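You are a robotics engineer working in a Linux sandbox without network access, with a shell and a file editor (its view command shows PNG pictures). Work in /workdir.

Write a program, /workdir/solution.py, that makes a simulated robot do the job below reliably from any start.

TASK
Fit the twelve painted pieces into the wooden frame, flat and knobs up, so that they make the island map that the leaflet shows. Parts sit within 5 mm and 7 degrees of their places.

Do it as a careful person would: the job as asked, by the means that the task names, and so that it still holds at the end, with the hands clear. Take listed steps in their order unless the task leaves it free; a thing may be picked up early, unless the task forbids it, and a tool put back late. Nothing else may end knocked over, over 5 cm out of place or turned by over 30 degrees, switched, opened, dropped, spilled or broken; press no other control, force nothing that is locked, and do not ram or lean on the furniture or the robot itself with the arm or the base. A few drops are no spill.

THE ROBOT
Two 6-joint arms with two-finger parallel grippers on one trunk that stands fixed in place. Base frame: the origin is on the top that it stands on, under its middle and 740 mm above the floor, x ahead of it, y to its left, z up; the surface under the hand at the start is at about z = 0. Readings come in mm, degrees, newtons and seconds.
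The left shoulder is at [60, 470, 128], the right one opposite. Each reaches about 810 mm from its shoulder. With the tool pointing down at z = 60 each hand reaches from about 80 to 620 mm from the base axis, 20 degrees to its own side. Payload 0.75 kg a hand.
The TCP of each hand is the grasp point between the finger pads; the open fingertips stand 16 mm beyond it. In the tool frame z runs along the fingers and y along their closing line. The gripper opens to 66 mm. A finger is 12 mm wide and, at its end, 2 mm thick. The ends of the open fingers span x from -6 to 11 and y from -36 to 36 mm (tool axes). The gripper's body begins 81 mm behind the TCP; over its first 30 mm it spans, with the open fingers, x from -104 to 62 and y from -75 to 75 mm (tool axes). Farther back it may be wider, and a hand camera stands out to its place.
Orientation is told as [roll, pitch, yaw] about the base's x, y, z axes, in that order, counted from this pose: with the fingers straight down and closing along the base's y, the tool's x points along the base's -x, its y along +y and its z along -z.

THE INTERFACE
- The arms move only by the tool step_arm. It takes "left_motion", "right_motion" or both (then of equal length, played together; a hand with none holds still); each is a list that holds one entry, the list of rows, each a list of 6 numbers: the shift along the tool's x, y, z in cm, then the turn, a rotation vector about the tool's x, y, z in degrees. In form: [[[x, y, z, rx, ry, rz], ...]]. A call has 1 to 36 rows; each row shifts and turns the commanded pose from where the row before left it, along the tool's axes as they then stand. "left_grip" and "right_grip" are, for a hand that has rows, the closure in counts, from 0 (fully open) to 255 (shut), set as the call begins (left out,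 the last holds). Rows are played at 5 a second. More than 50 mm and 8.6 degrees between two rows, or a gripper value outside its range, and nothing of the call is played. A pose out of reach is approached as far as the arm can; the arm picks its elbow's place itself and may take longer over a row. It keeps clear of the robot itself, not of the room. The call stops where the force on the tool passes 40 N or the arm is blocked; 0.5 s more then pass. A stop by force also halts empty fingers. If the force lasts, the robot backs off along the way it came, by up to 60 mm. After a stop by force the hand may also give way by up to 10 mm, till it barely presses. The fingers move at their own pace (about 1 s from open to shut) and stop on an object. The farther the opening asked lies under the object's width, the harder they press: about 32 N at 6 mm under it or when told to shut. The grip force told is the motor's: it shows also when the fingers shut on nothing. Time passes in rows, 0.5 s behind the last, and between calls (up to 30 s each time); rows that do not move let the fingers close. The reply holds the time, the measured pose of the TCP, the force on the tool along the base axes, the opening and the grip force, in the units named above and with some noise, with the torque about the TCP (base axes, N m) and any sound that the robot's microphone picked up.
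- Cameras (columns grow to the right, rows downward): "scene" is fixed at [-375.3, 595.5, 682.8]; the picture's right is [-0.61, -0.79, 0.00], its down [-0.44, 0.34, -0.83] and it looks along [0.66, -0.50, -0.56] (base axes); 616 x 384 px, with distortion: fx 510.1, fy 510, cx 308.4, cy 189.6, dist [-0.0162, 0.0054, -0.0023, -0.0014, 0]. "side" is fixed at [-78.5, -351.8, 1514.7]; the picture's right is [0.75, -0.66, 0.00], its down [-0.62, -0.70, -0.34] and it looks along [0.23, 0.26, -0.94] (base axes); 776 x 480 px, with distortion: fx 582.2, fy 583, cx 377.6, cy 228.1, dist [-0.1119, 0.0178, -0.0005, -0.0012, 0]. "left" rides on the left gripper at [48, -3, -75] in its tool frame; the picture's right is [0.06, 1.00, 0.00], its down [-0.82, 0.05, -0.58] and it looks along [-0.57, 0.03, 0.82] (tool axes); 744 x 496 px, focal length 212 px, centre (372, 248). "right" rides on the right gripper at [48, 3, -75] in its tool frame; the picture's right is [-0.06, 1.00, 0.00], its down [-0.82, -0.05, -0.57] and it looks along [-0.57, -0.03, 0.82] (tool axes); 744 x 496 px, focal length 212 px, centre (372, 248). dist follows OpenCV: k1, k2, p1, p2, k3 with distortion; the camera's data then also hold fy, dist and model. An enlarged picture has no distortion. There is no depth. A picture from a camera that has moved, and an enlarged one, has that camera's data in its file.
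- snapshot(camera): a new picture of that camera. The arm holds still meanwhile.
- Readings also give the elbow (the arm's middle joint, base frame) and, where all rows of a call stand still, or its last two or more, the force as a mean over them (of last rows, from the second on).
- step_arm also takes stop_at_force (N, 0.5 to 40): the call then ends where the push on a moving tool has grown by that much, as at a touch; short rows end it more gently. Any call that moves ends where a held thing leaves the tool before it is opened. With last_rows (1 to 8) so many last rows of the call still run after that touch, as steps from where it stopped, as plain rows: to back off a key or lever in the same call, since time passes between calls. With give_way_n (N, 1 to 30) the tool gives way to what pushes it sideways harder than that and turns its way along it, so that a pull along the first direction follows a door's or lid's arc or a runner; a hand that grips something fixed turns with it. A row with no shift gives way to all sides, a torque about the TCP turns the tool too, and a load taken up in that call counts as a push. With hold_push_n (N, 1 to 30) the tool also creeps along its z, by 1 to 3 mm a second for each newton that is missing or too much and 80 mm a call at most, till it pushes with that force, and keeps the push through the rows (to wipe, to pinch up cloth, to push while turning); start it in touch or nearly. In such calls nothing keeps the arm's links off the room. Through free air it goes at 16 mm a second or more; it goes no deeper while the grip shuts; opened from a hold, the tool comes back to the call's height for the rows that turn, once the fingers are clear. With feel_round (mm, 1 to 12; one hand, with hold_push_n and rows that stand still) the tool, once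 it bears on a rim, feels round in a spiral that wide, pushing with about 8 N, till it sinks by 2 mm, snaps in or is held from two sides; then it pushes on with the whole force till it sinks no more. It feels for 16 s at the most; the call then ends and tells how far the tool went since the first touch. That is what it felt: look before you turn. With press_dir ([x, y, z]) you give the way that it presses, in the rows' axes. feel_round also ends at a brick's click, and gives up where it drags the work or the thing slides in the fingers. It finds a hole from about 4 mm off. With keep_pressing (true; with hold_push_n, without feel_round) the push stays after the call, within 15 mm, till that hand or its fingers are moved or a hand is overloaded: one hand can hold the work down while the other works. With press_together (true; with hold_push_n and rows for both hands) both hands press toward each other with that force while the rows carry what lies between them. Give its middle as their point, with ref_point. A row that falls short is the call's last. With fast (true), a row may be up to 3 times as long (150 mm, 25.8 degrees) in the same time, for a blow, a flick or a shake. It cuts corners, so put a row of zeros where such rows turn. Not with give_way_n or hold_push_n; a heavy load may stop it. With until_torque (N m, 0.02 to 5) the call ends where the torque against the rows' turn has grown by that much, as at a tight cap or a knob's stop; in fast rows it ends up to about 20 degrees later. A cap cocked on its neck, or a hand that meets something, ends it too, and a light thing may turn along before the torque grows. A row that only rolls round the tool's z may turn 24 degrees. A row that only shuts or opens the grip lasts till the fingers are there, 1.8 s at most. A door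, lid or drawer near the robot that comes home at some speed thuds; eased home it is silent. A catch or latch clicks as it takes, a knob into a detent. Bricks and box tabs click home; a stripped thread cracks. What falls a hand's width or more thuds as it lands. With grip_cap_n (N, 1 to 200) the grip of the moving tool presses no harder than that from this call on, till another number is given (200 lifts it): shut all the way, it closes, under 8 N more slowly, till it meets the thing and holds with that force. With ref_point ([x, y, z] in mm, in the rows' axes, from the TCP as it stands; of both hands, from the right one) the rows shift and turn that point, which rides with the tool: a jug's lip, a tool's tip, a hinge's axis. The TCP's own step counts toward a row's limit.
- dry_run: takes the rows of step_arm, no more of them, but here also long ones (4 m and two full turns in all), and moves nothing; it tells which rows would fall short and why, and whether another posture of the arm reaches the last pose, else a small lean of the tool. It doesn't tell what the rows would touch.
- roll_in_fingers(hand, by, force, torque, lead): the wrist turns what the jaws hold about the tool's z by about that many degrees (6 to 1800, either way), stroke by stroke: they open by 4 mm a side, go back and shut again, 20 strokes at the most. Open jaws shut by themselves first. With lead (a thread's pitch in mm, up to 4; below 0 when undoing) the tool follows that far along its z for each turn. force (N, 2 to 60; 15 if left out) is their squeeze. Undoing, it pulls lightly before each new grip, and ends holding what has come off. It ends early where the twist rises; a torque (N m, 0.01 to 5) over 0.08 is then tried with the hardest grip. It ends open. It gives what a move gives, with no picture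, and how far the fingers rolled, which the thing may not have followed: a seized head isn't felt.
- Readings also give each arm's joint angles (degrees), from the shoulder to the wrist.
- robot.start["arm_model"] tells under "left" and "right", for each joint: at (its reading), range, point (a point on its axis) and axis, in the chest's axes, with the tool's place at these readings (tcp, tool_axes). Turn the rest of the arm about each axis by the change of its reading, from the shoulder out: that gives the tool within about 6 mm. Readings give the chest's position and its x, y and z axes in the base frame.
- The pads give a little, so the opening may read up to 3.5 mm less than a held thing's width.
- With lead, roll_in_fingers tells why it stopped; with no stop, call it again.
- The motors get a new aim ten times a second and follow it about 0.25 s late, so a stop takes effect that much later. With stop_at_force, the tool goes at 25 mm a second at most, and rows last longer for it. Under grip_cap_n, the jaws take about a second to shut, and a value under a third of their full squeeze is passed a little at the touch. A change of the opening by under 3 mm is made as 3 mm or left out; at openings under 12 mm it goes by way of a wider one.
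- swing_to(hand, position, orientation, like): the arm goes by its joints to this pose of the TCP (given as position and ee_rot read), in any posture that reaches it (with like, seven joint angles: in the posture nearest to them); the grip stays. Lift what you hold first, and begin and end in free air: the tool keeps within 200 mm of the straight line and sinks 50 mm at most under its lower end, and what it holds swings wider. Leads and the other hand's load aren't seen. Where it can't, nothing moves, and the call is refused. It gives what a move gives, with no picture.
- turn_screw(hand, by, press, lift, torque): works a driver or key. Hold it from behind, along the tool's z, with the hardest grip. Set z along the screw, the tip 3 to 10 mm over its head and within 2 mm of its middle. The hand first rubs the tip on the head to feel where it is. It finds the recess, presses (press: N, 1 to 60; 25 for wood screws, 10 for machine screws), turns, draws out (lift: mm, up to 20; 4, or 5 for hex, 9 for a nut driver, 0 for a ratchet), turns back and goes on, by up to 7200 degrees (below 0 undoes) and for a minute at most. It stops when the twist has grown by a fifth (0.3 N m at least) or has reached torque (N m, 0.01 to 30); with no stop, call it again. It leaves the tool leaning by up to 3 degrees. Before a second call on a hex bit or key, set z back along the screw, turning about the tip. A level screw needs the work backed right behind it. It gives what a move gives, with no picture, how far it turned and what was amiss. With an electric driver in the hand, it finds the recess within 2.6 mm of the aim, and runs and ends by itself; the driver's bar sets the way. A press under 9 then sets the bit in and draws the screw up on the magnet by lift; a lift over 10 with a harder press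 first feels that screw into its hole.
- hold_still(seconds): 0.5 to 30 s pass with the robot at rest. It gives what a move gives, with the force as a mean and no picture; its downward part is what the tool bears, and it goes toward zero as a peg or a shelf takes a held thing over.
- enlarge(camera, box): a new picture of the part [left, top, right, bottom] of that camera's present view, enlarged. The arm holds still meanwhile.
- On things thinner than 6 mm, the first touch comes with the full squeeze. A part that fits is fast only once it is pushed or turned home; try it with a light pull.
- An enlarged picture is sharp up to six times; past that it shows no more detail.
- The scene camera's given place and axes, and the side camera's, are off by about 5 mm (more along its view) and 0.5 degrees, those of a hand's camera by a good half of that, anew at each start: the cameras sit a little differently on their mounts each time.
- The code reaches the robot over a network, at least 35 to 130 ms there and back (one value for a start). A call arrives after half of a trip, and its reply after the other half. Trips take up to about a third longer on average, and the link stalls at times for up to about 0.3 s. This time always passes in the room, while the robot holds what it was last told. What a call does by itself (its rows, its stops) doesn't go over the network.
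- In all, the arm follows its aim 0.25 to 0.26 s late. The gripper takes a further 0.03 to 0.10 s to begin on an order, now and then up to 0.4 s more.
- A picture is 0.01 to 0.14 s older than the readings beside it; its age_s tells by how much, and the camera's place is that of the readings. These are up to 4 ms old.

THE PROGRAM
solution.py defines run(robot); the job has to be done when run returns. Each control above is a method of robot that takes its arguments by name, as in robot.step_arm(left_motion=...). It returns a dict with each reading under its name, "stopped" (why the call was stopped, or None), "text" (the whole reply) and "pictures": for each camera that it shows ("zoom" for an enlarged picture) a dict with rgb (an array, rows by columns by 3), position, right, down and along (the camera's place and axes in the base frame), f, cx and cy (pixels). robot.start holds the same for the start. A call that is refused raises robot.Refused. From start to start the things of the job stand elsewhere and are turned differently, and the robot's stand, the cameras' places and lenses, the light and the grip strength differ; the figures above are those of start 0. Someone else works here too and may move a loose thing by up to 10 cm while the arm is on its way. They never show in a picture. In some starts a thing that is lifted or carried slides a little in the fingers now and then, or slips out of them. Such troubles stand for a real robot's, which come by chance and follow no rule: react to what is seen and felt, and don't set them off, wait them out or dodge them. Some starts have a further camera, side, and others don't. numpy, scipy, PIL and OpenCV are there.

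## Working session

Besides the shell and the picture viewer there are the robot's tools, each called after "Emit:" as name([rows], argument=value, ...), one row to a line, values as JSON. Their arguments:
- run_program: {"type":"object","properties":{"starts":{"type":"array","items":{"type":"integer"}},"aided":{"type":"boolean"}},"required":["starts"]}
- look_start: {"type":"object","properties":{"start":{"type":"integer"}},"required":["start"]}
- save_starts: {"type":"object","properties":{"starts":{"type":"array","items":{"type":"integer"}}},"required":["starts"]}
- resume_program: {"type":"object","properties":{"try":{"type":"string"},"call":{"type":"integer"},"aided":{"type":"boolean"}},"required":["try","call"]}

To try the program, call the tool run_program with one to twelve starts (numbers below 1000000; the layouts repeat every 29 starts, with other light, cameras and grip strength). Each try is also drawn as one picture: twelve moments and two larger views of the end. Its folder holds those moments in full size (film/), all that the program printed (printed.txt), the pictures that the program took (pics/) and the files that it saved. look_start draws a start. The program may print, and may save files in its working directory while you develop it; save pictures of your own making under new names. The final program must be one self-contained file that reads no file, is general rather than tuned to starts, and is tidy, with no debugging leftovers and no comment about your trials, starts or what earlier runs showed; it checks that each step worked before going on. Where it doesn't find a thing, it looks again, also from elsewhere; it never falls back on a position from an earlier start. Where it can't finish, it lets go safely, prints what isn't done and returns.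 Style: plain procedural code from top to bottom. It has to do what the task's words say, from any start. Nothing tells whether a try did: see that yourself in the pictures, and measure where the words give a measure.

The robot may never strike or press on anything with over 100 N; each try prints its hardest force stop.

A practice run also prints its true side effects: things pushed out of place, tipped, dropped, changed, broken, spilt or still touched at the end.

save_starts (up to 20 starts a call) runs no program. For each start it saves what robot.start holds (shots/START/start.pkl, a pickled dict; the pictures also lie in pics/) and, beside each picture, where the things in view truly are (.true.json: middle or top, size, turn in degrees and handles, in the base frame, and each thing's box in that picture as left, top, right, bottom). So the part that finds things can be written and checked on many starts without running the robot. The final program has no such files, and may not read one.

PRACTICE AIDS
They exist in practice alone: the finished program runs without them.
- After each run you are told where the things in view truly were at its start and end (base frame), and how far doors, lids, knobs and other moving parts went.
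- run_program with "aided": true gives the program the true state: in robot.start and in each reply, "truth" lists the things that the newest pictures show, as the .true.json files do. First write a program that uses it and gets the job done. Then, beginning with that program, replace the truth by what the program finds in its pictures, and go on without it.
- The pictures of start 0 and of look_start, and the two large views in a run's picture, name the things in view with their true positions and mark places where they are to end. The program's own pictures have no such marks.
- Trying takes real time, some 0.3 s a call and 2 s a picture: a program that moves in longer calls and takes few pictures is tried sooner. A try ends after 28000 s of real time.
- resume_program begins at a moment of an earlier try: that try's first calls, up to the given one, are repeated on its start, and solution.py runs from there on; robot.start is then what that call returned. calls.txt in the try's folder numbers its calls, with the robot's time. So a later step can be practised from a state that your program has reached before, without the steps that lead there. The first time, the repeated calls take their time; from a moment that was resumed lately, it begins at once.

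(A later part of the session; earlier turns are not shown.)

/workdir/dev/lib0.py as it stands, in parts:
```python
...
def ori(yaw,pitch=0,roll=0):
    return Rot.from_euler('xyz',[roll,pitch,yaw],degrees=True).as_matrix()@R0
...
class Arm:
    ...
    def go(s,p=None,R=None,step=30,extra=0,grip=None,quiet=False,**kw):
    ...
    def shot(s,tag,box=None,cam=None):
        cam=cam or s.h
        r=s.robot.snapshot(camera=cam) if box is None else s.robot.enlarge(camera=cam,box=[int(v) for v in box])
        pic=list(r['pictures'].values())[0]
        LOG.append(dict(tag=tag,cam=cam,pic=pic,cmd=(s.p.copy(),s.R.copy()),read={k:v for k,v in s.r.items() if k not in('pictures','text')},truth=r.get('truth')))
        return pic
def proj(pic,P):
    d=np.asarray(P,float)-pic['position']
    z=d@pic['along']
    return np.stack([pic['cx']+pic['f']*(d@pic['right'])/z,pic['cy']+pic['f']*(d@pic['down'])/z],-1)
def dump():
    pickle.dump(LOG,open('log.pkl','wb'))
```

View /workdir/view/z.jpg

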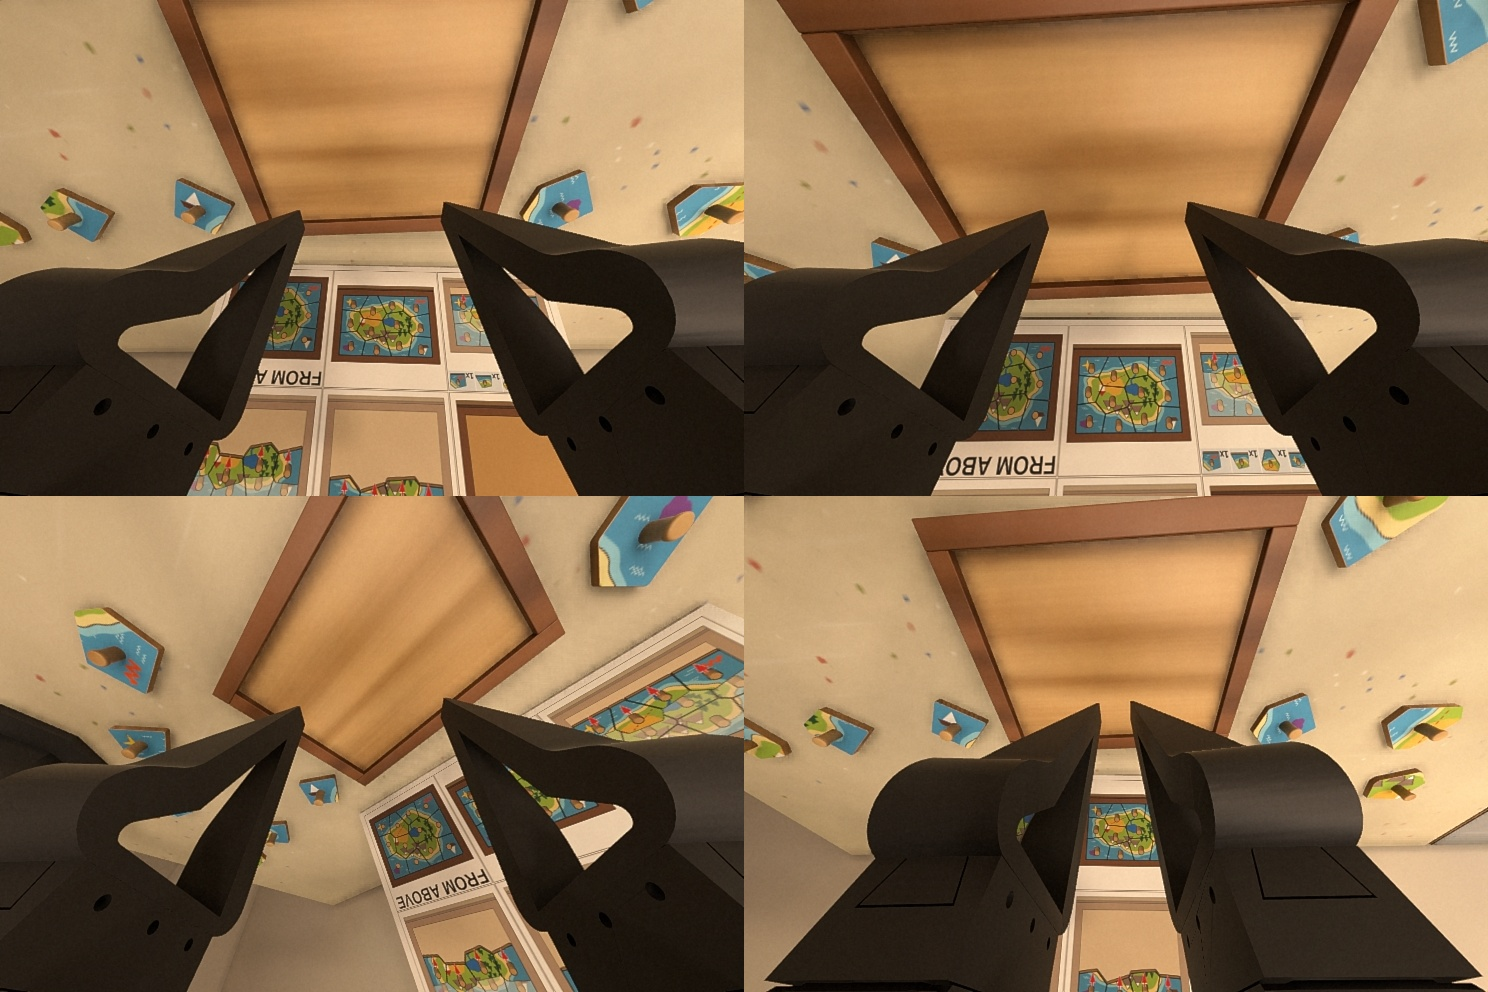

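```bash
cd /workdir; cat >> dev/lib0.py <<'E'
JI=[0,1,3,4,5,6]
def fk(m,q):
    R=np.eye(3);t=np.zeros(3);J=[]
    for k,j in enumerate(JI):
        ax=np.array(m['axis'][j]);ax=ax/np.linalg.norm(ax);pt=np.array(m['point'][j])
        J.append((R@ax,R@pt+t))
        Q=Rot.from_rotvec(ax*(q[k]-m['at'][j]),degrees=True).as_matrix()
        t=t+R@(pt-Q@pt);R=R@Q
    p=R@np.array(m['tcp'])+t
    T=Rot.from_matrix(np.array(m['tool_axes']).T).as_matrix()
    Jm=np.array([list(np.cross(a,p-b)*np.pi/180)+list(a) for a,b in J]).T
    return p+[0,0,128],R@T,Jm
def ik(m,p,R,q):
    q=np.array(q,float)
    for i in range(30):
        p0,R0_,J=fk(m,q)
        e=np.r_[p-p0,Rot.from_matrix(R@R0_.T).as_rotvec(degrees=True)]
        d=np.linalg.solve(J.T@J+1e-4*np.eye(6),J.T@e)
        q+=d*min(1,10/np.abs(d).max()) if np.abs(d).max()>0 else 0
        if np.abs(d).max()<1e-5:break
    return q
def qread(r,h): return np.array(r[h+'_joint angles'])[JI]
def boxat(pic,P,half):
    u=proj(pic,P); w=half*pic['f']/((np.array(P)-pic['position'])@pic['along'])
    w=max(w,41.4)
    return [u[0]-1.5*w,u[1]-w,u[0]+1.5*w,u[1]+w]
def clipbox(b):
    b=np.array(b);b[[0,2]]+=max(0,-b[0])-max(0,b[2]-744);b[[1,3]]+=max(0,-b[1])-max(0,b[3]-496);return np.clip(b,0,[744,496,744,496])
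E
cat dev/lib0.py > solution.py; cat >> solution.py <<'E'
def run(robot):
    a=Arm(robot,'right'); b=Arm(robot,'left')
    T=robot.start['truth']
    P=[t for t in T if t['name']=='map piece']
    # leaflet
    b.go([250,400,250],ori(0))
    a.go([350,-190,150],ori(0)); a.shot('leaf')
    a.go([380,-190,130],ori(0,-20)); a.shot('leaf')
    a.go([390,-190,110],ori(0,-35)); a.shot('leaf'); 
    a.shot('leafz',[280,130,466,254]); a.shot('leafz',[280,200,466,324]);a.shot('leafz',[280,60,466,184])
    a.go([330,-190,150],ori(0)); a.go([300,-400,200],ori(0))
    for i,t in enumerate(P):
        c=np.array(t['centre']); h=a if c[1]<0 else b
        h.go([h.p[0],h.p[1],110],ori(0))
        h.go([c[0]+40,c[1],110]); h.go([c[0]+40,c[1],70]); pic=h.shot(f'p{i}')
        h.shot(f'pz{i}',[222,10,522,210])
        h.go([c[0]-10,c[1],110]); h.shot(f'pz{i}',[252,90,492,250])
    a.go([300,-500,200]);b.go([300,500,200])
    s=robot.start['pictures']['side']
    for i,t in enumerate(P):
        a.shot(f'ps{i}',boxat(s,t['centre'],40),cam='side')
    a.shot('fs',boxat(s,[307,-60,20],170),cam='side')
    dump()
E
```

```text
(no output)
```

Emit:
run_program(starts=[0], aided=true)

```text
start 0: the program ran to its end; ended at 86 s after 111 calls; force stops 0; side effects: none; picture: runs/006_start0/film.png
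truly, at the start (base frame, mm): map piece middle [378.0, -249.0, 14.0], turned 56.0 degrees; map piece middle [213.0, 127.0, 14.0], turned -134.0 degrees; map piece middle [212.0, -441.0, 14.0], turned -15.0 degrees; map piece middle [389.0, 131.0, 14.0], turned 35.0 degrees; map piece middle [374.0, -400.0, 14.0], turned -146.0 degrees; map piece middle [200.0, 339.0, 14.0], turned 96.0 degrees; map piece middle [505.0, 339.0, 14.0], turned 92.0 degrees; map piece middle [391.0, -522.0, 14.0], turned -152.0 degrees; map piece middle [126.0, -212.0, 14.0], turned 90.0 degrees; map piece middle [153.0, 248.0, 14.0], turned -76.0 degrees; map piece middle [398.0, 288.0, 14.0], turned -24.0 degrees; map piece middle [170.0, -320.0, 14.0], turned -142.0 degrees; puzzle frame middle [307.0, -60.0, 12.0], turned -90.0 degrees; map puzzle leaflet middle [564.0, -55.0, 133.0], turned -94.0 degrees
truly, at the end (base frame, mm): map piece middle [378.0, -249.0, 14.0], turned 56.0 degrees; map piece middle [213.0, 127.0, 14.0], turned -134.0 degrees; map piece middle [212.0, -441.0, 14.0], turned -15.0 degrees; map piece middle [389.0, 131.0, 14.0], turned 35.0 degrees; map piece middle [374.0, -400.0, 14.0], turned -146.0 degrees; map piece middle [200.0, 339.0, 14.0], turned 96.0 degrees; map piece middle [505.0, 339.0, 14.0], turned 92.0 degrees; map piece middle [391.0, -522.0, 14.0], turned -152.0 degrees; map piece middle [126.0, -212.0, 14.0], turned 90.0 degrees; map piece middle [153.0, 248.0, 14.0], turned -76.0 degrees; map piece middle [398.0, 288.0, 14.0], turned -24.0 degrees; map piece middle [170.0, -320.0, 14.0], turned -142.0 degrees; model tree middle [287.0, 738.0, 22.0], turned -90.0 degrees; model tree middle [347.0, 738.0, 22.0], turned -90.0 degrees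; model tree middle [407.0, 738.0, 22.0], turned -90.0 degrees; castle tower middle [317.0, 800.0, 21.0], turned -90.0 degrees
5.9 None [] t 51.1 0.4
right cmd [ 364. -400.  110.] off [ 0.4  1.5 -5.3] [ 0.9  0.4 -0. ] F [3.7, 1.0, -1.8] gap 65.9 None [] t 52.0 0.3
right cmd [ 431. -522.  110.] off [-3.2  3.2 -2.8] [ 1.1  0.2 -0. ] F [-7.3, 0.6, -1.2] gap 65.9 None [] t 53.6 0.6
right cmd [ 431. -522.   70.] off [-0.4  3.1  0.9] [ 1.1 -0.2  0.2] F [1.3, 0.1, 3.3] gap 65.9 None [] t 54.6 0.4
right cmd [ 381. -522.  110.] off [ 2.   2.6 -5.7] [1.2 0.3 0.2] F [6.6, -1.0, -1.2] gap 65.9 None [] t 56.0 0.4
right cmd [ 381. -522.  110.] off [ 1.   2.8 -5.8] [1.2 0.4 0.2] F [6.5, -1.1, -1.3] gap 65.9 None [] t 56.9 0.3
right cmd [ 166. -212.  110.] off [ 1.1 -3.4  0.2] [ 0.2 -0.2  0. ] F [-1.4, -4.2, -1.7] gap 65.9 None [] t 60.1 0.9
right cmd [ 166. -212.   70.] off [2.3 0.4 5.1] [ 0.8 -0.5 -0.1] F [0.2, 0.8, 3.3] gap 65.9 None [] t 61.1 0.7
right cmd [ 116. -212.  110.] off [ 0.4 -2.9 -6.1] [-0.5 -0.2 -0. ] F [0.0, 0.8, -4.6] gap 65.9 None [] t 62.5 0.4
left cmd [495. 339. 110.] off [ 1.5 -1.  -6.5] [-0.1  1.   0. ] F [4.8, -1.6, -0.9] gap 65.9 None [] t 63.5 0.3
left cmd [193. 248. 110.] off [ 2.5 -3.2 -2.8] [0.2 0.2 0.1] F [2.6, -5.1, 0.4] gap 65.9 None [] t 66.3 0.8
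left cmd [193. 248.  70.] off [ 2.5 -3.1  2.4] [-0.5 -0.3  0.2] F [0.2, -1.4, 3.6] gap 65.9 None [] t 67.3 0.7
left cmd [143. 248. 110.] off [ 0.4 -0.8 -4.2] [0.3 0.  0.1] F [1.1, -2.5, -2.3] gap 65.9 None [] t 68.7 0.4
left cmd [143. 248. 110.] off [ 0.4 -0.7 -4.1] [ 0.3 -0.1  0.1] F [-0.1, -2.5, -2.5] gap 65.9 None [] t 69.6 0.3
left cmd [438. 288. 110.] off [-2.5  0.5 -1. ] [-0.1  0.2  0.2] F [-6.2, 2.6, -2.5] gap 65.9 None [] t 72.2 0.8
left cmd [438. 288.  70.] off [ 0.9 -1.2  4.2] [-0.3 -0.1  0.2] F [0.8, -0.7, 1.8] gap 65.9 None [] t 73.2 0.7
left cmd [388. 288. 110.] off [ 0.8 -0.4 -4.5] [0.  0.5 0. ] F [6.0, -2.7, -0.9] gap 65.9 None [] t 74.5 0.4
right cmd [ 116. -212.  110.] off [ 0.6 -1.5 -3.3] [-0.1 -0.3 -0. ] F [1.0, 1.7, -2.2] gap 65.9 None [] t 75.4 0.2
right cmd [ 210. -320.  110.] off [2.5 0.6 0. ] [ 0.6 -0.3  0.1] F [3.5, 3.8, -0.4] gap 65.9 None [] t 77.0 0.5
right cmd [ 210. -320.   70.] off [2.6 0.2 2.7] [ 0.8 -0.6  0. ] F [0.1, 0.5, 3.2] gap 65.9 None [] t 78.0 0.3
right cmd [ 160. -320.  110.] off [ 1.9  0.6 -3.6] [ 0.6 -0.2  0. ] F [1.9, 2.3, -2.3] gap 65.9 None [] t 79.4 0.4
right cmd [ 300. -500.  200.] off [-3.1  0.6 -6.4] [1.1 0.1 0.1] F [-5.0, 0.2, -3.2] gap 65.9 None [] t 81.9 0.7
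left cmd [300. 500. 200.] off [ 0.5 -0.9 -4.7] [-0.6  0.4  0.2] F [3.6, -0.3, -0.7] gap 65.9 None [] t 84.3 0.7
```

```bash
cd /workdir; cat > dev/show.py <<'E'
import pickle,cv2,numpy as np,sys
def tile(ims,nc,w=None,h=None):
    w=w or ims[0].shape[1];h=h or ims[0].shape[0]
    ims=[cv2.resize(np.ascontiguousarray(i),(w,h),interpolation=cv2.INTER_AREA) for i in ims]
    while len(ims)%nc: ims.append(np.zeros((h,w,3),np.uint8))
    return np.vstack([np.hstack(ims[i:i+nc]) for i in range(0,len(ims),nc)])
def save(name,im): cv2.imwrite('/workdir/view/'+name,np.ascontiguousarray(im[...,::-1]))
E
python3 -c "
import sys;sys.path.insert(0,'dev')
from show import *
L=pickle.load(open('runs/006_start0/log.pkl','rb'))
save('z.jpg',tile([l['pic']['rgb'][::-1,::-1] for l in L[:6]],3,600,400))
save('z2.jpg',tile([l['pic']['rgb'] for l in L if l['tag'].startswith('pz')][::2],4,450,300))
"
```

```text
(no output)
```

View /workdir/view/z.jpg

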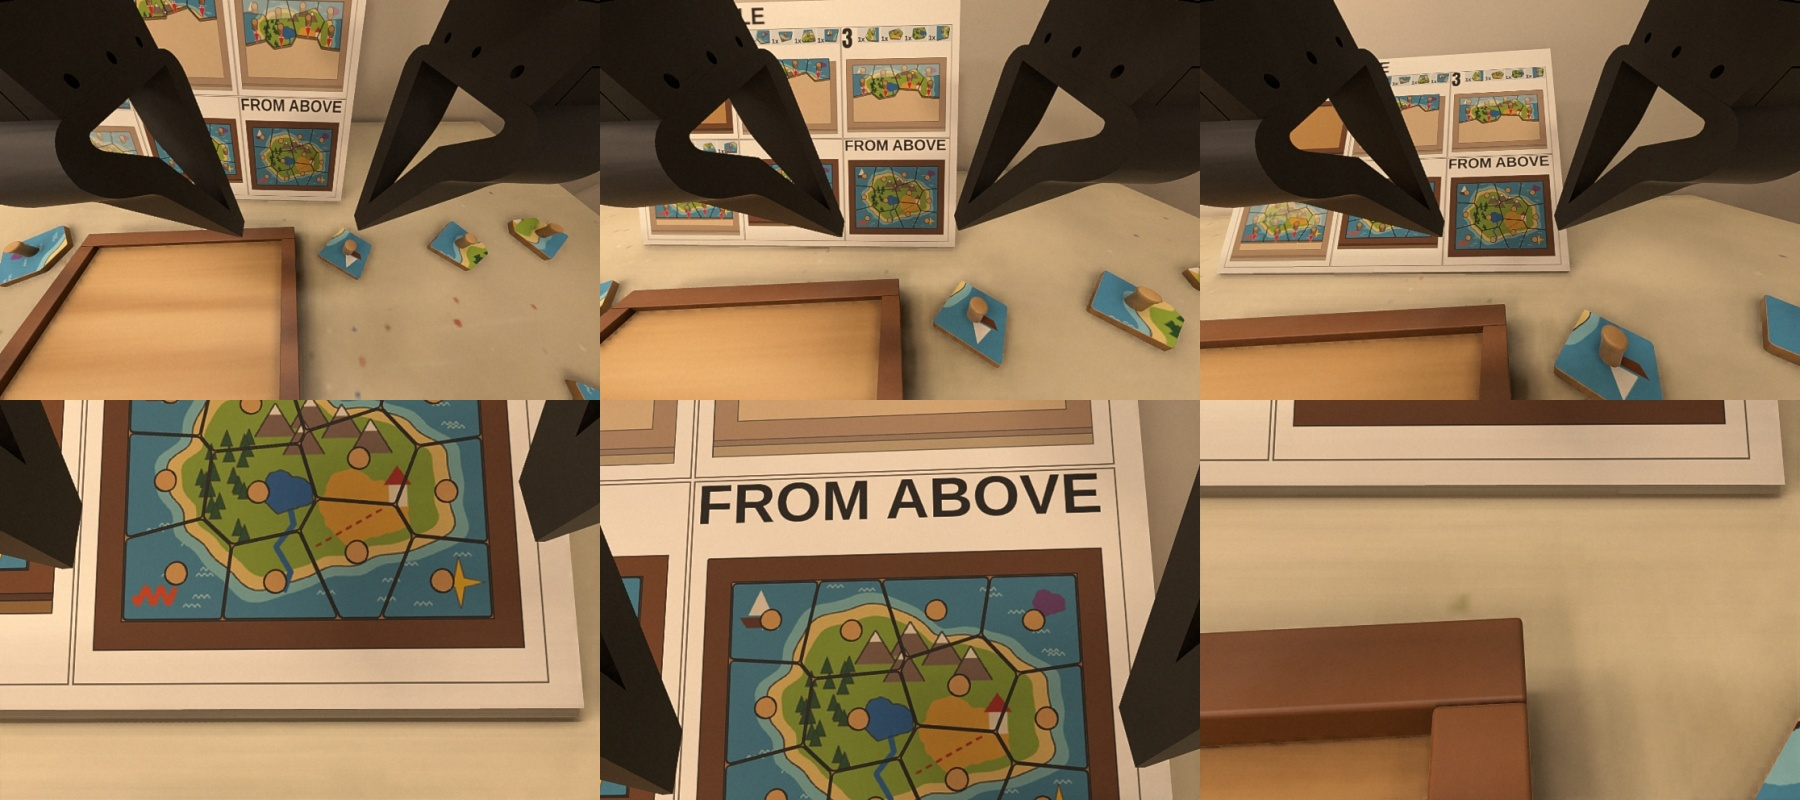

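View /workdir/view/z2.jpg

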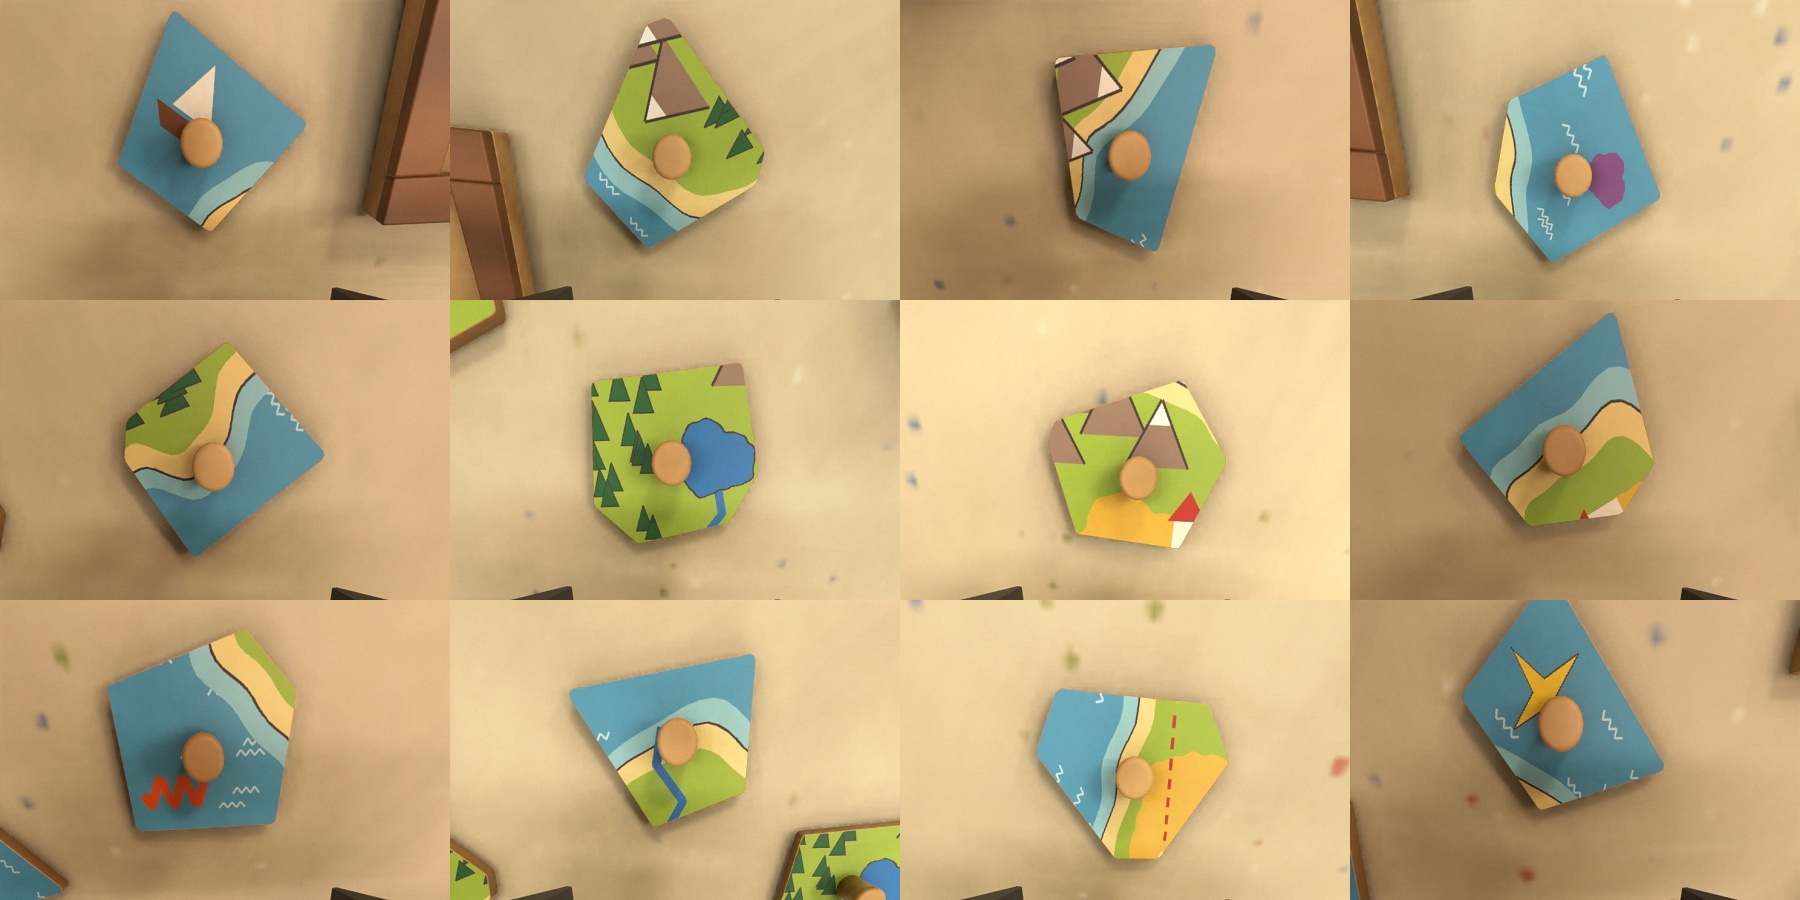

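```bash
cd /workdir; cat > dev/leaf.py <<'E'
import sys;sys.path.insert(0,'dev')
from show import *
L=pickle.load(open('runs/006_start0/log.pkl','rb'))
A,B=L[3]['pic'],L[4]['pic']
print([(p['f'],p['cx'],p['cy'],p['rgb'].shape) for p in (A,B)])
dy=A['cy']-B['cy']
H=int(round(dy))+496
print(dy)
big=np.zeros((H,744,3),np.uint8)
big[:496]=A['rgb']
Bs=cv2.warpAffine(B['rgb'],np.array([[1,0,0],[0,1,dy]]),(744,H))
m=int((dy+496)/2)
big[m:]=Bs[m:]
big=big[::-1,::-1].copy()
g=big[...,1].astype(np.float32)
from scipy.ndimage import map_coordinates as mc
def fitline(a,b,Lr=8):
    a=np.array(a,float);b=np.array(b,float);t=(b-a)/np.linalg.norm(b-a);n=np.array([-t[1],t[0]])
    pts=[]
    for s in np.linspace(.05,.95,100):
        p=a+(b-a)*s;o=np.arange(-Lr,Lr,.25);q=p+o[:,None]*n
        v=mc(g,[q[:,1],q[:,0]],order=3);d=np.abs(np.gradient(v));k=d.argmax();w=d[max(0,k-6):k+7]
        pts.append(p+n*(o[max(0,k-6):k+7]@w/w.sum()))
    pts=np.array(pts);c=pts.mean(0);u,s,vt=np.linalg.svd(pts-c);print(s[1]/10)
    return np.r_[vt[1],-vt[1]@c]
save('big.png',big)
ys,xs=np.nonzero(g<0)
C=[(134,198),(622,184),(650,586),(116,589)]
ls=[fitline(C[i],C[(i+1)%4]) for i in range(4)]
cs=[np.cross(ls[i-1],ls[i]) for i in range(4)];cs=np.array([c[:2]/c[2] for c in cs]);print(cs)
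S=6
dst=np.array([[0,0],[249,0],[249,195],[0,195]])*S
Hm=cv2.getPerspectiveTransform(cs.astype(np.float32),dst.astype(np.float32))
out=cv2.warpPerspective(big,Hm,(249*S+1,195*S+1),flags=cv2.INTER_CUBIC)
save('leaf.png',out)
E
python3 dev/leaf.py
```

```text
[(848.9, 368.0, 472.0, (496, 744, 3)), (848.9, 368.0, 192.0, (496, 744, 3))]
280.0
0.0849170680835965
0.7383869719398013
0.07125283379510129
0.09410327251328593
[[132.72169704 196.0276113 ]
 [621.60924873 182.39078763]
 [650.51050024 587.1211204 ]
 [114.27622976 590.73449261]]
```

View /workdir/view/leaf.png

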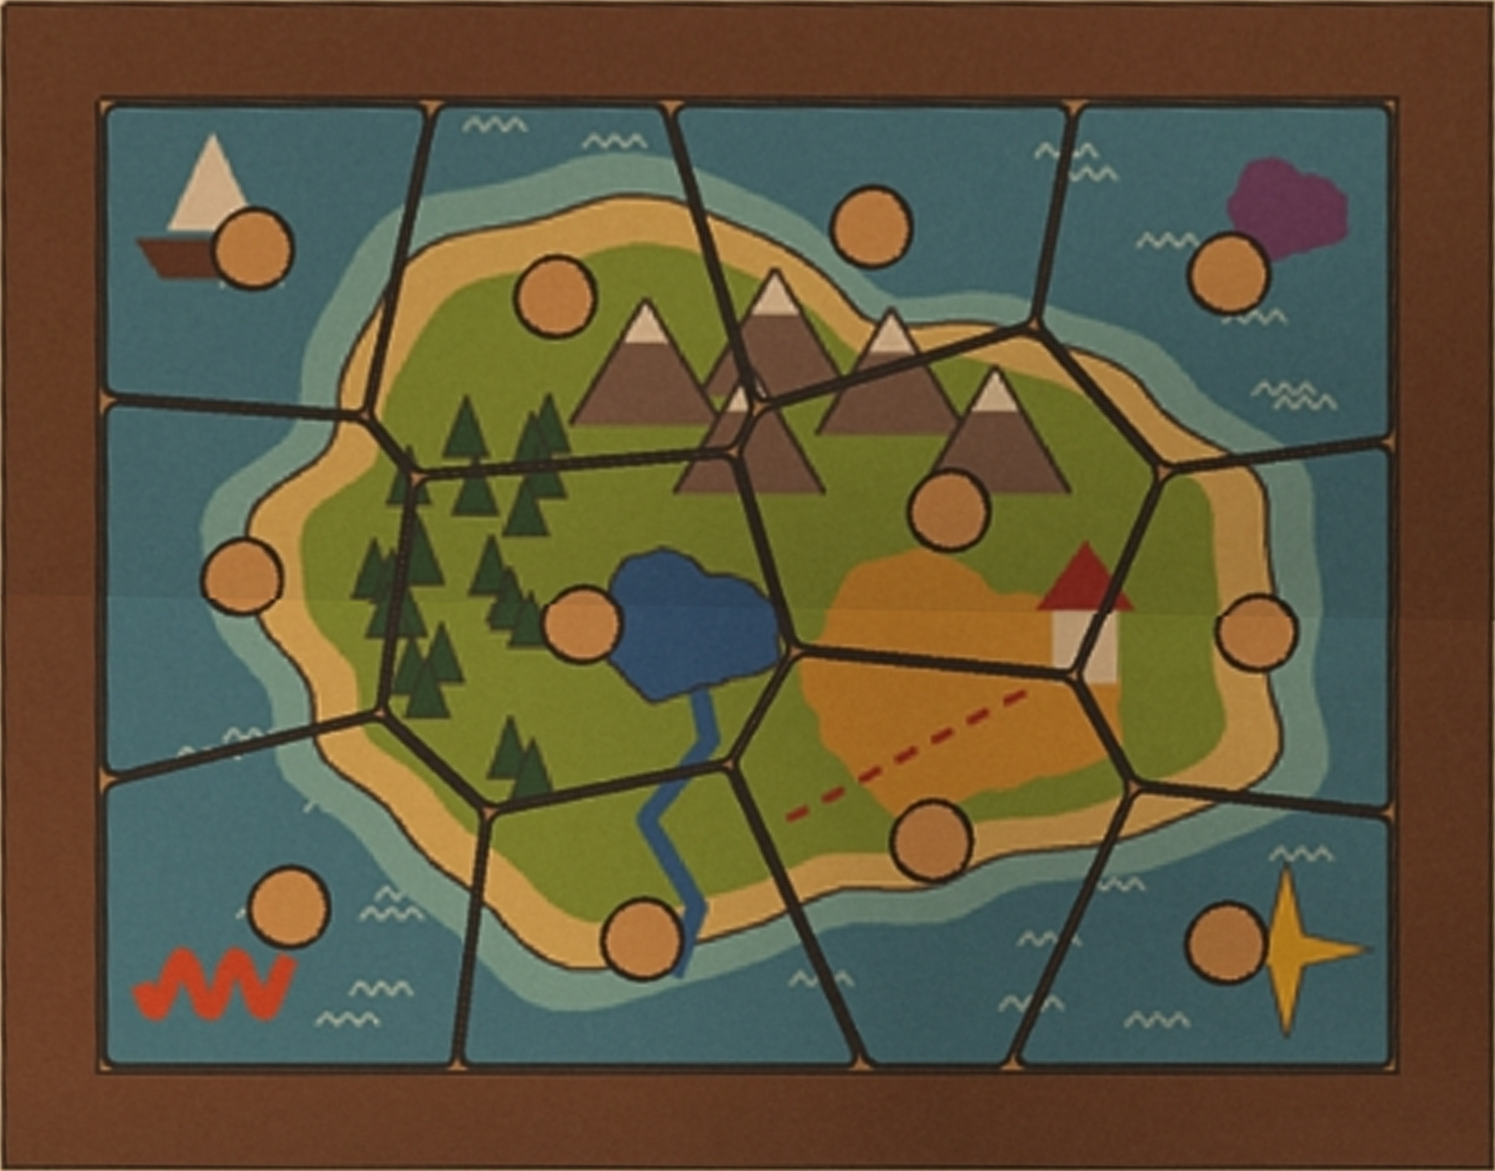

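```bash
cd /workdir; cat > dev/voro.py <<'E'
import sys;sys.path.insert(0,'dev')
from show import *
from scipy.ndimage import map_coordinates as mc
from scipy.optimize import least_squares
im=cv2.imread('view/leaf.png')[...,::-1].astype(float)
g=im.max(2)
V=dict(a=(432,101),b=(671,101),c=(1075,101),d=(101,398),e=(367,416),f=(413,474),g=(738,454),h=(760,406),i=(1035,325),j=(1163,471),k=(1395,441),l=(792,651),m=(1076,677),n=(381,714),o=(101,781),p=(488,810),q=(731,765),r=(1132,787),s=(1395,811),t=(458,1070),u=(861,1070),v=(1013,1070))
E=[('a','e',0,1),('b','h',1,2),('c','i',2,3),('d','e',0,4),('e','f',1,4),('f','g',1,5),('g','h',1,6),('h','i',2,6),('i','j',3,6),('j','k',3,7),('f','n',4,5),('g','l',5,6),('j','m',6,7),('l','m',6,10),('n','o',4,8),('n','p',5,8),('p','q',5,9),('l','q',5,10),('m','r',7,10),('r','s',7,11),('p','t',8,9),('q','u',9,10),('r','v',10,11)]
def centre(a,b):
    a=np.array(a,float);b=np.array(b,float);Ln=np.linalg.norm(b-a);t=(b-a)/Ln;n=np.array([-t[1],t[0]])
    pts=[];ws=[]
    for s in np.arange(18,Ln-18,3):
        p=a+t*s;o=np.arange(-14,14,.25);q=p+o[:,None]*n
        v=mc(g,[q[:,1],q[:,0]],order=1);lo=v[36:76].min()
        th1=(v[:12].mean()+lo)/2;th2=(v[-12:].mean()+lo)/2
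        k1=np.argmax(v<th1);k2=len(v)-1-np.argmax(v[::-1]<th2)
        pts.append(p+n*(o[k1]+o[k2])/2);ws.append(o[k2]-o[k1])
    return np.array(pts),np.median(ws)
# inner frame lines
for nm,a,b in (('top',(120,101),(1380,101)),('bot',(120,1070),(1380,1070)),('l',(101,120),(101,1050)),('r',(1395,120),(1395,1050))):
    p,w=centre(a,b);k=1 if nm in('top','bot') else 0
    print(nm,np.polyfit(p[:,1-k],p[:,k],1),np.median(p[:,k])/6,w/6)
pts=[]
for a,b,i,j in E:
    p,w=centre(V[a],V[b]);print(a,b,round(w/6,2),end='; ')
    pts.append((p/6-[124.5,97.5])*[1,-1])
S0=np.array([[(c-1.5)*54,(1-r)*54] for r in range(3) for c in range(4)],float)
def res(x):
    S=x[:24].reshape(12,2);out=[]
    for (a,b,i,j),p in zip(E,pts):
        p=p*(1+x[26:28]);p=p+x[24:26]*0
        n=S[j]-S[i];n/=np.linalg.norm(n);out.append((p-(S[i]+S[j])/2)@n)
    return np.concatenate(out+[1e-4*(x[:24]-S0.ravel()),x[24:26],x[26:28]*1e4])
r=least_squares(res,np.r_[S0.ravel(),0,0,0,0],loss='soft_l1',f_scale=.1)
print();print(r.x[:24].reshape(12,2).round(2).tolist(),r.x[24:],np.median(np.abs(r.fun)),r.fun.std())
np.save('dev/seeds.npy',r.x[:24].reshape(12,2))
E
python3 dev/voro.py
```

```text
top [6.41077514e-05 1.01853363e+02] 16.958333333333332 1.9583333333333333
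bot [5.12169989e-05 1.06798985e+03] 178.02083333333334 1.9583333333333333
l [-2.72103314e-04  1.01489729e+02] 16.875 2.0
r [-1.61478386e-04  1.39251075e+03] 232.08333333333334 2.0
a e 2.08; b h 2.08; c i 2.17; d e 2.21; e f 2.38; f g 2.12; g h 2.08; h i 2.08; i j 2.33; j k 2.12; f n 2.25; g l 2.33; j m 2.08; l m 2.12; n o 2.08; n p 2.42; p q 2.17; l q 2.0; m r 2.33; r s 2.17; p t 2.17; q u 2.33; r v 2.08; 
[[-83.79, 56.98], [-33.11, 46.21], [21.45, 62.27], [79.31, 51.55], [-87.56, 2.37], [-29.21, -6.07], [36.09, 13.07], [87.81, -9.53], [-73.3, -54.61], [-18.49, -61.47], [31.17, -39.35], [82.19, -61.85]] [-1.01556947e-21  2.79652592e-22 -4.65276668e-07  3.97883797e-07] 0.045752365987068264 0.09754167640525105
```

```bash
cd /workdir; sed -i 's|pts.append((p/6-\[124.5,97.5\])\*\[1,-1\])|pts.append((p/6-[(16.875+232.083)/2,(16.958+178.021)/2])*[216/215.208,-162/161.063])|' dev/voro.py; python3 dev/voro.py | tail -1; cat > dev/geo.py <<'E'
import numpy as np
S=np.load('/workdir/dev/seeds.npy')
def clip(P,n,d):
    out=[]
    for a,b in zip(P,np.roll(P,-1,0)):
        da,db=a@n-d,b@n-d
        if da<=0: out.append(a)
        if da*db<0: out.append(a+(b-a)*da/(da-db))
    return np.array(out)
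def cell(i,inset):
    P=np.array([[-1,-1],[1,-1],[1,1],[-1,1]])*np.array([108-inset,81-inset])
    for j in range(12):
        if j!=i:
            n=S[j]-S[i];n=n/np.linalg.norm(n);P=clip(P,n,n@(S[i]+S[j])/2-inset)
    return P
def centroid(P):
    Q=np.roll(P,-1,0);c=P[:,0]*Q[:,1]-P[:,1]*Q[:,0]
    return ((P+Q)*c[:,None]).sum(0)/3/c.sum()
if __name__=='__main__':
    T=[(54,52),(64,61),(66,50),(59,60),(51,63),(68,59),(70,58),(52,62),(64,58),(66,50),(66,69),(63,46)]
    K=np.array([(253,249),(555,297),(872,228),(1229,274),(243,577),(583,625),(950,511),(1258,633),(290,907),(643,940),(932,841),(1228,942)])
    K=(K/6-[124.479,97.49])*[216/215.208,-162/161.063]
    for i in range(12):
        P=cell(i,.5);Q=cell(i,2.5);Q2=cell(i,2.0)
        print(i,T[i],np.ptp(P,axis=0).round(1),(np.ptp(Q,axis=0)+4).round(1),(np.ptp(Q2,axis=0)+3).round(1),'knob',K[i].round(1),centroid(P).round(1),P.mean(0).round(1),'bbc',((Q.max(0)+Q.min(0))/2).round(1))
E
python3 dev/geo.py
```

```text
[[-84.11, 57.34], [-33.17, 46.52], [21.51, 62.56], [79.65, 51.81], [-87.91, 2.33], [-29.25, -6.16], [36.21, 13.18], [88.22, -9.56], [-73.57, -54.91], [-18.49, -61.77], [31.24, -39.63], [82.56, -62.26]] [ 2.82719799e-21  2.09892816e-23 -2.37955661e-07  1.71405633e-07] 0.04407472949237823 0.09746486271802932
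0 (54, 52) [54.4 51.7] [53.9 51.6] [54.1 51.6] knob [-82.6  56.3] [-82.7  56.3] [-83.   55.4] bbc [-80.5  54.7]
1 (64, 61) [64.  61.6] [63.8 61.5] [63.8 61.6] knob [-32.1  48.3] [-32.   48.3] [-31.   43.5] bbc [-31.1  49.7]
2 (66, 50) [67.3 50.2] [66.2 49.7] [66.5 49.8] knob [20.9 59.8] [20.9 59.9] [22.7 58.8] bbc [20.9 55.7]
3 (59, 60) [58.9 60.8] [58.8 60.7] [58.8 60.7] knob [80.7 52.1] [80.5 52.1] [77.8 49.9] bbc [78.1 50.2]
4 (51, 63) [51.3 63.3] [51.2 62.6] [51.2 62.8] knob [-84.3   1.3] [-84.4   1.4] [-79.4   4.7] bbc [-81.9  -0.6]
5 (68, 59) [68. 59.] [67.8 58.8] [67.8 58.8] knob [-27.4  -6.7] [-27.6  -6.6] [-26.3  -9.8] bbc [-26.9  -7.7]
6 (70, 58) [70.8 57.7] [70.3 57.3] [70.4 57.4] knob [34.  12.4] [33.8 12.9] [30.  14.8] bbc [33.7 14.1]
7 (52, 62) [52.2 61.7] [52.  61.2] [52.  61.3] knob [85.5 -8.1] [85.2 -8. ] [81.1 -8.7] bbc [81.5 -7. ]
8 (64, 58) [63.5 58.5] [63.4 58.3] [63.4 58.4] knob [-76.4 -54. ] [-76.6 -53.9] [-74.  -50.9] bbc [-75.8 -51.3]
9 (66, 50) [67.4 50. ] [66.  49.8] [66.4 49.8] knob [-17.4 -59.5] [-17.6 -59.2] [-18.8 -57.4] bbc [-15.  -55.6]
10 (66, 69) [66.3 69.2] [65.8 69.1] [65.9 69.1] knob [ 31.  -42.9] [ 30.9 -42.9] [ 31.3 -41.9] bbc [ 30.8 -46. ]
11 (63, 46) [63.1 46.3] [62.  46.1] [62.3 46.2] knob [ 80.5 -59.9] [ 80.2 -59.8] [ 81.1 -58.5] bbc [ 76.5 -57.4]
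```

```bash
cd /workdir; cat > dev/vis0.py <<'E'
import numpy as np, cv2
from scipy.spatial.transform import Rotation as Rot
from scipy.optimize import least_squares
from scipy.ndimage import gaussian_filter1d
def pose(R,p):
    T=np.eye(4);T[:3,:3]=R;T[:3,3]=p;return T
def planar(x,y,yaw,z=0): return pose(Rot.from_euler('z',yaw,degrees=True).as_matrix(),[x,y,z])
def delta(x): return pose(Rot.from_rotvec(x[3:6],degrees=True).as_matrix(),x[:3])
def app(T,P): return np.asarray(P)@T[:3,:3].T+T[:3,3]
inv=np.linalg.inv
def campose(pic): return pose(Rot.from_matrix(np.array([pic['right'],pic['down'],pic['along']]).T).as_matrix(),pic['position'])
def px(pic,P): return P[...,:2]/P[...,2:]*pic['f']+[pic['cx']-.5,pic['cy']-.5]
def edge_pts(poly,z,step,margin):
    P=[];N=[];I=[]
    for k,(a,b) in enumerate(zip(poly,np.roll(poly,-1,0))):
        L=np.linalg.norm(b-a);t=(b-a)/L
        if L<2*margin+step: continue
        for s in np.linspace(margin,L-margin,int((L-2*margin)/step)+1):
            P.append([*(a+t*s),z]);N.append([t[1],-t[0],0]);I.append(k)
    return np.array(P),np.array(N),np.array(I)
def img_normals(pic,T,P,N):
    u=px(pic,app(T,P));t=px(pic,app(T,P+np.cross([0,0,1],N)))-u;o=px(pic,app(T,P+N))-u
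    t/=np.linalg.norm(t,axis=1)[:,None];n=np.c_[t[:,1],-t[:,0]]
    n*=np.sign((n*o).sum(1))[:,None]
    return u,n,t
def search(ch,u,n,t,reach,sig=1.0,along=1):
    o=np.arange(-reach-3*sig,reach+3*sig+.01,.5)
    prof=0
    for s in np.arange(-along,along+1):
        q=(u[:,None]+o[None,:,None]*n[:,None]+s*t[:,None]).astype(np.float32)
        prof=prof+cv2.remap(ch,q[...,0],q[...,1],cv2.INTER_LINEAR,borderMode=cv2.BORDER_CONSTANT,borderValue=np.nan)
    prof/=2*along+1
    ok=np.isfinite(prof).all(1);prof=np.nan_to_num(prof)
    g=-gaussian_filter1d(prof,sig*2,axis=1,order=1,mode='nearest')*sig*2*2.5
    m=int(6*sig)
    k=g[:,m:-m].argmax(1)+m;i=np.arange(len(u))
    a,b,c=g[i,k-1],g[i,k],g[i,k+1]
    ok&=(b>=a)&(b>=c)
    d=o[k]+.25*(a-c)/np.minimum(a-2*b+c,-1e-9)
    return u+n*d[:,None],np.where(ok,b,0)
E
cat > dev/ba1.py <<'E'
import sys;sys.path.insert(0,'dev')
from show import *
from vis0 import *
import geo
L=pickle.load(open('runs/006_start0/log.pkl','rb'))
import json
TR=[t for t in json.load(open('shots/0/pics/000_side.true.json'))['things'] if t['name']=='map piece']
obs=[];ims=[]
for l in L:
    if l['tag'][:2] not in('pz','ps'):continue
    i=int(l['tag'][2:]);pic=l['pic'];rgb=pic['rgb'].astype(np.float32)
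    poly=geo.cell(i,.5);bb=(poly.max(0)+poly.min(0))/2
    W=planar(*TR[i]['centre'][:2],TR[i]['yaw'])@planar(*-bb,0)
    T=inv(campose(pic))@W
    wb=np.median(rgb.reshape(-1,3),0);k=wb[1]/wb[0]
    ch=rgb[...,1]-k*rgb[...,0]
    # centre by blob
    m=cv2.morphologyEx((ch>20).astype(np.uint8),cv2.MORPH_OPEN,np.ones((5,5)))
    u=px(pic,app(T,np.c_[poly,np.full(len(poly),8)]))
    tm=np.zeros(m.shape,np.float32);cv2.fillConvexPoly(tm,u.round().astype(np.int32),1)
    from scipy.signal import fftconvolve
    cc=fftconvolve(cv2.GaussianBlur(m.astype(np.float32),(0,0),3),tm[::-1,::-1],'same');y,x=np.unravel_index(cc.argmax(),cc.shape)
    sh=np.array([x-m.shape[1]//2,y-m.shape[0]//2]);z=app(T,[*bb,8])[2]
    T=planar(*(sh*z/pic['f']),0)@T
    P,N,I=edge_pts(poly,8,.7,3)
    sc=pic['f']/z;side=l['tag'][1]=='s'
    T0=T.copy()
    for reach in (6,4,2,1,.6):
        u,n,t=img_normals(pic,T,P,N)
        q,s=search(ch,u,n,t,max(reach*sc,2),1.0)
        ok=s>18
        C=planar(*bb,0,8)
        def f(x):
            TT=T@C@delta(x)@inv(C);u,n,t=img_normals(pic,TT,P[ok],N[ok])
            return np.r_[((u-q[ok])*n).sum(1)/sc, x[3:5]*(10 if side else .01),x[2]*(10 if side else 0)]
        r=least_squares(f,np.zeros(6),loss='cauchy',f_scale=reach/6)
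        T=T@C@delta(r.x)@inv(C)
    e=r.fun[:-3]
    print(l['tag'],ok.sum(),len(P),np.median(np.abs(e)).round(3),'mean',np.median(e).round(3),[round(float(np.median(e[I[ok]==k])),2) for k in set(I[ok])],Rot.from_matrix((inv(T0)@T)[:3,:3]).as_rotvec(degrees=True).round(1))
    good=np.abs(e)<.5
    obs.append(dict(i=i,side=side,pic={k:v for k,v in pic.items() if k!='rgb'},T=T,q=q[ok][good],I=I[ok][good]))
    im=pic['rgb'].copy()
    for p in q[ok]: cv2.circle(im,tuple(p.round().astype(int)),2,(255,0,0),-1)
    cv2.polylines(im,[px(pic,app(T,np.c_[poly,np.full(len(poly),8)])).round().astype(np.int32)],True,(0,0,255),1)
    ims.append(im)
save('z.jpg',tile(ims,6,320,213))
pickle.dump(obs,open('dev/obs1.pkl','wb'))
E
python3 dev/ba1.py
```

```text
pz0 220 252 0.016 mean 0.001 [-0.01, 0.0, -0.01, 0.01] [ 3.1 -0.7 -1.4]
pz0 221 252 0.015 mean -0.001 [-0.0, -0.0, -0.0, 0.0] [ 2.4 -0.1 -1.2]
pz1 194 261 0.019 mean -0.002 [0.01, -0.0, 0.01, -0.07, -0.0] [ 0.4  0.4 -1.2]
pz1 196 261 0.026 mean -0.004 [-0.0, -0.01, 0.02, -0.03, -0.01] [ 1.4 -0.7 -1.1]
pz2 180 260 0.013 mean 0.001 [0.0, 0.0, 0.33, -0.01] [ 1.8  2.3 -1.4]
pz2 189 260 0.025 mean -0.003 [-0.0, 0.0, 0.02, -0.04] [-22.8  -7.4  -5. ]
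pz3 218 266 0.032 mean 0.003 [-0.03, 0.02, -0.05, 0.36, 0.15] [-1.  -0.5 -0.9]
pz3 219 266 0.015 mean 0.001 [-0.0, 0.0, 0.0, 0.05, 0.0] [-1.8 -2.9 -1. ]
pz4 230 254 0.022 mean 0.004 [0.25, 0.16, -0.02, 0.01, -0.01] [-1.3 -0.5 -0.8]
pz4 233 254 0.023 mean -0.001 [-0.0, -0.01, -0.0, 0.0, 0.0] [-1.4 -1.5 -0.9]
pz5 228 255 0.053 mean 0.001 [0.11, -0.03, 0.28, -0.01, -0.06, -0.01] [-4.2  0.2 -1.3]
pz5 231 255 0.045 mean 0.0 [0.03, -0.01, 0.06, -0.02, 0.01, -0.08] [-4.3  1.3 -1.1]
pz6 144 246 0.034 mean -0.002 [-0.01, 0.01, -0.0, -0.0] [-2.6  3.  -0.6]
pz6 118 246 0.018 mean -0.002 [0.01, -0.0, -0.0, 0.01] [-3.4 -0.4 -0.8]
pz7 174 245 0.018 mean -0.0 [0.0, -0.01, -0.01, 0.15, -0.01] [-1.3 -0.2 -0.8]
pz7 169 245 0.023 mean 0.003 [-0.0, -0.0, 0.01, -0.02, 0.0] [-0.7  0.6 -1. ]
pz8 249 273 0.033 mean 0.002 [0.02, -0.02, -0.02, 0.03, -0.06] [ 3.7  1.  -1. ]
pz8 248 273 0.03 mean 0.001 [-0.01, 0.02, -0.04, -0.0, 0.01] [ 2.4  1.  -0.7]
pz9 238 261 0.016 mean 0.002 [0.01, -0.02, 0.03, -0.03] [ 0.3 -2.1 -1.8]
pz9 237 261 0.018 mean -0.001 [-0.0, 0.0, -0.01, 0.01] [ 0.6 -2.  -1.7]
pz10 178 263 0.025 mean 0.005 [-0.05, 0.01, -0.49, -0.47, 0.0, 0.0] [ 4.5  3.5 -1.5]
pz10 174 263 0.047 mean 0.002 [-0.03, 0.01, 0.04, -0.05, 0.01] [ 3.9 -1.2 -0.5]
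pz11 210 251 0.022 mean 0.001 [0.01, -0.02, 0.06, -0.03] [-3.2  1.1 -1.1]
pz11 227 251 0.011 mean -0.0 [-0.0, 0.0, 0.0, -0.0] [-2.2 -0.6 -0.4]
ps0 221 252 0.046 mean 0.045 [0.28, 0.02, 0.02, 0.49] [ 0.1  0.1 -0.2]
ps1 204 261 0.22 mean 0.202 [0.05, 0.62, 0.27, -0.01, 0.09] [ 0.  -0.1 -0.2]
ps2 170 260 0.027 mean 0.018 [0.0, 0.56, 0.9, 0.02] [-0.   0.1 -0.2]
ps3 252 266 0.038 mean 0.028 [-0.0, 0.04, -0.02, 0.18, 0.58] [-0.   0.   0.2]
ps4 237 254 0.063 mean 0.062 [0.26, 0.23, 0.04, 0.04, 0.08] [-0.  -0.1  0.5]
ps5 231 255 0.05 mean 0.013 [0.07, -0.01, 0.14, -0.02, 0.02, -0.01] [-0.8  0.1  0.2]
ps6 58 246 0.028 mean 0.003 [0.94, -0.28, 0.0, 0.02, -0.04] [ 0.  -0.  23.2]
ps7 92 245 0.085 mean -0.006 [-0.0, -0.06, -0.17] [-0.   0.  -1.1]
ps8 249 273 0.051 mean 0.051 [0.02, 0.29, 0.46, 0.42, 0.02] [0.1 0.  0.5]
ps9 78 261 0.031 mean 0.001 [-0.01, 0.31, 0.08] [ 0.   0.  -3.6]
ps10 102 263 0.031 mean -0.001 [0.07, -0.02, -0.0, 0.09, 0.01] [  0.   -0.  -25.5]
ps11 226 251 0.051 mean 0.051 [0.02, 0.05, 0.61, 0.15] [-0.  -0.   0.6]
```

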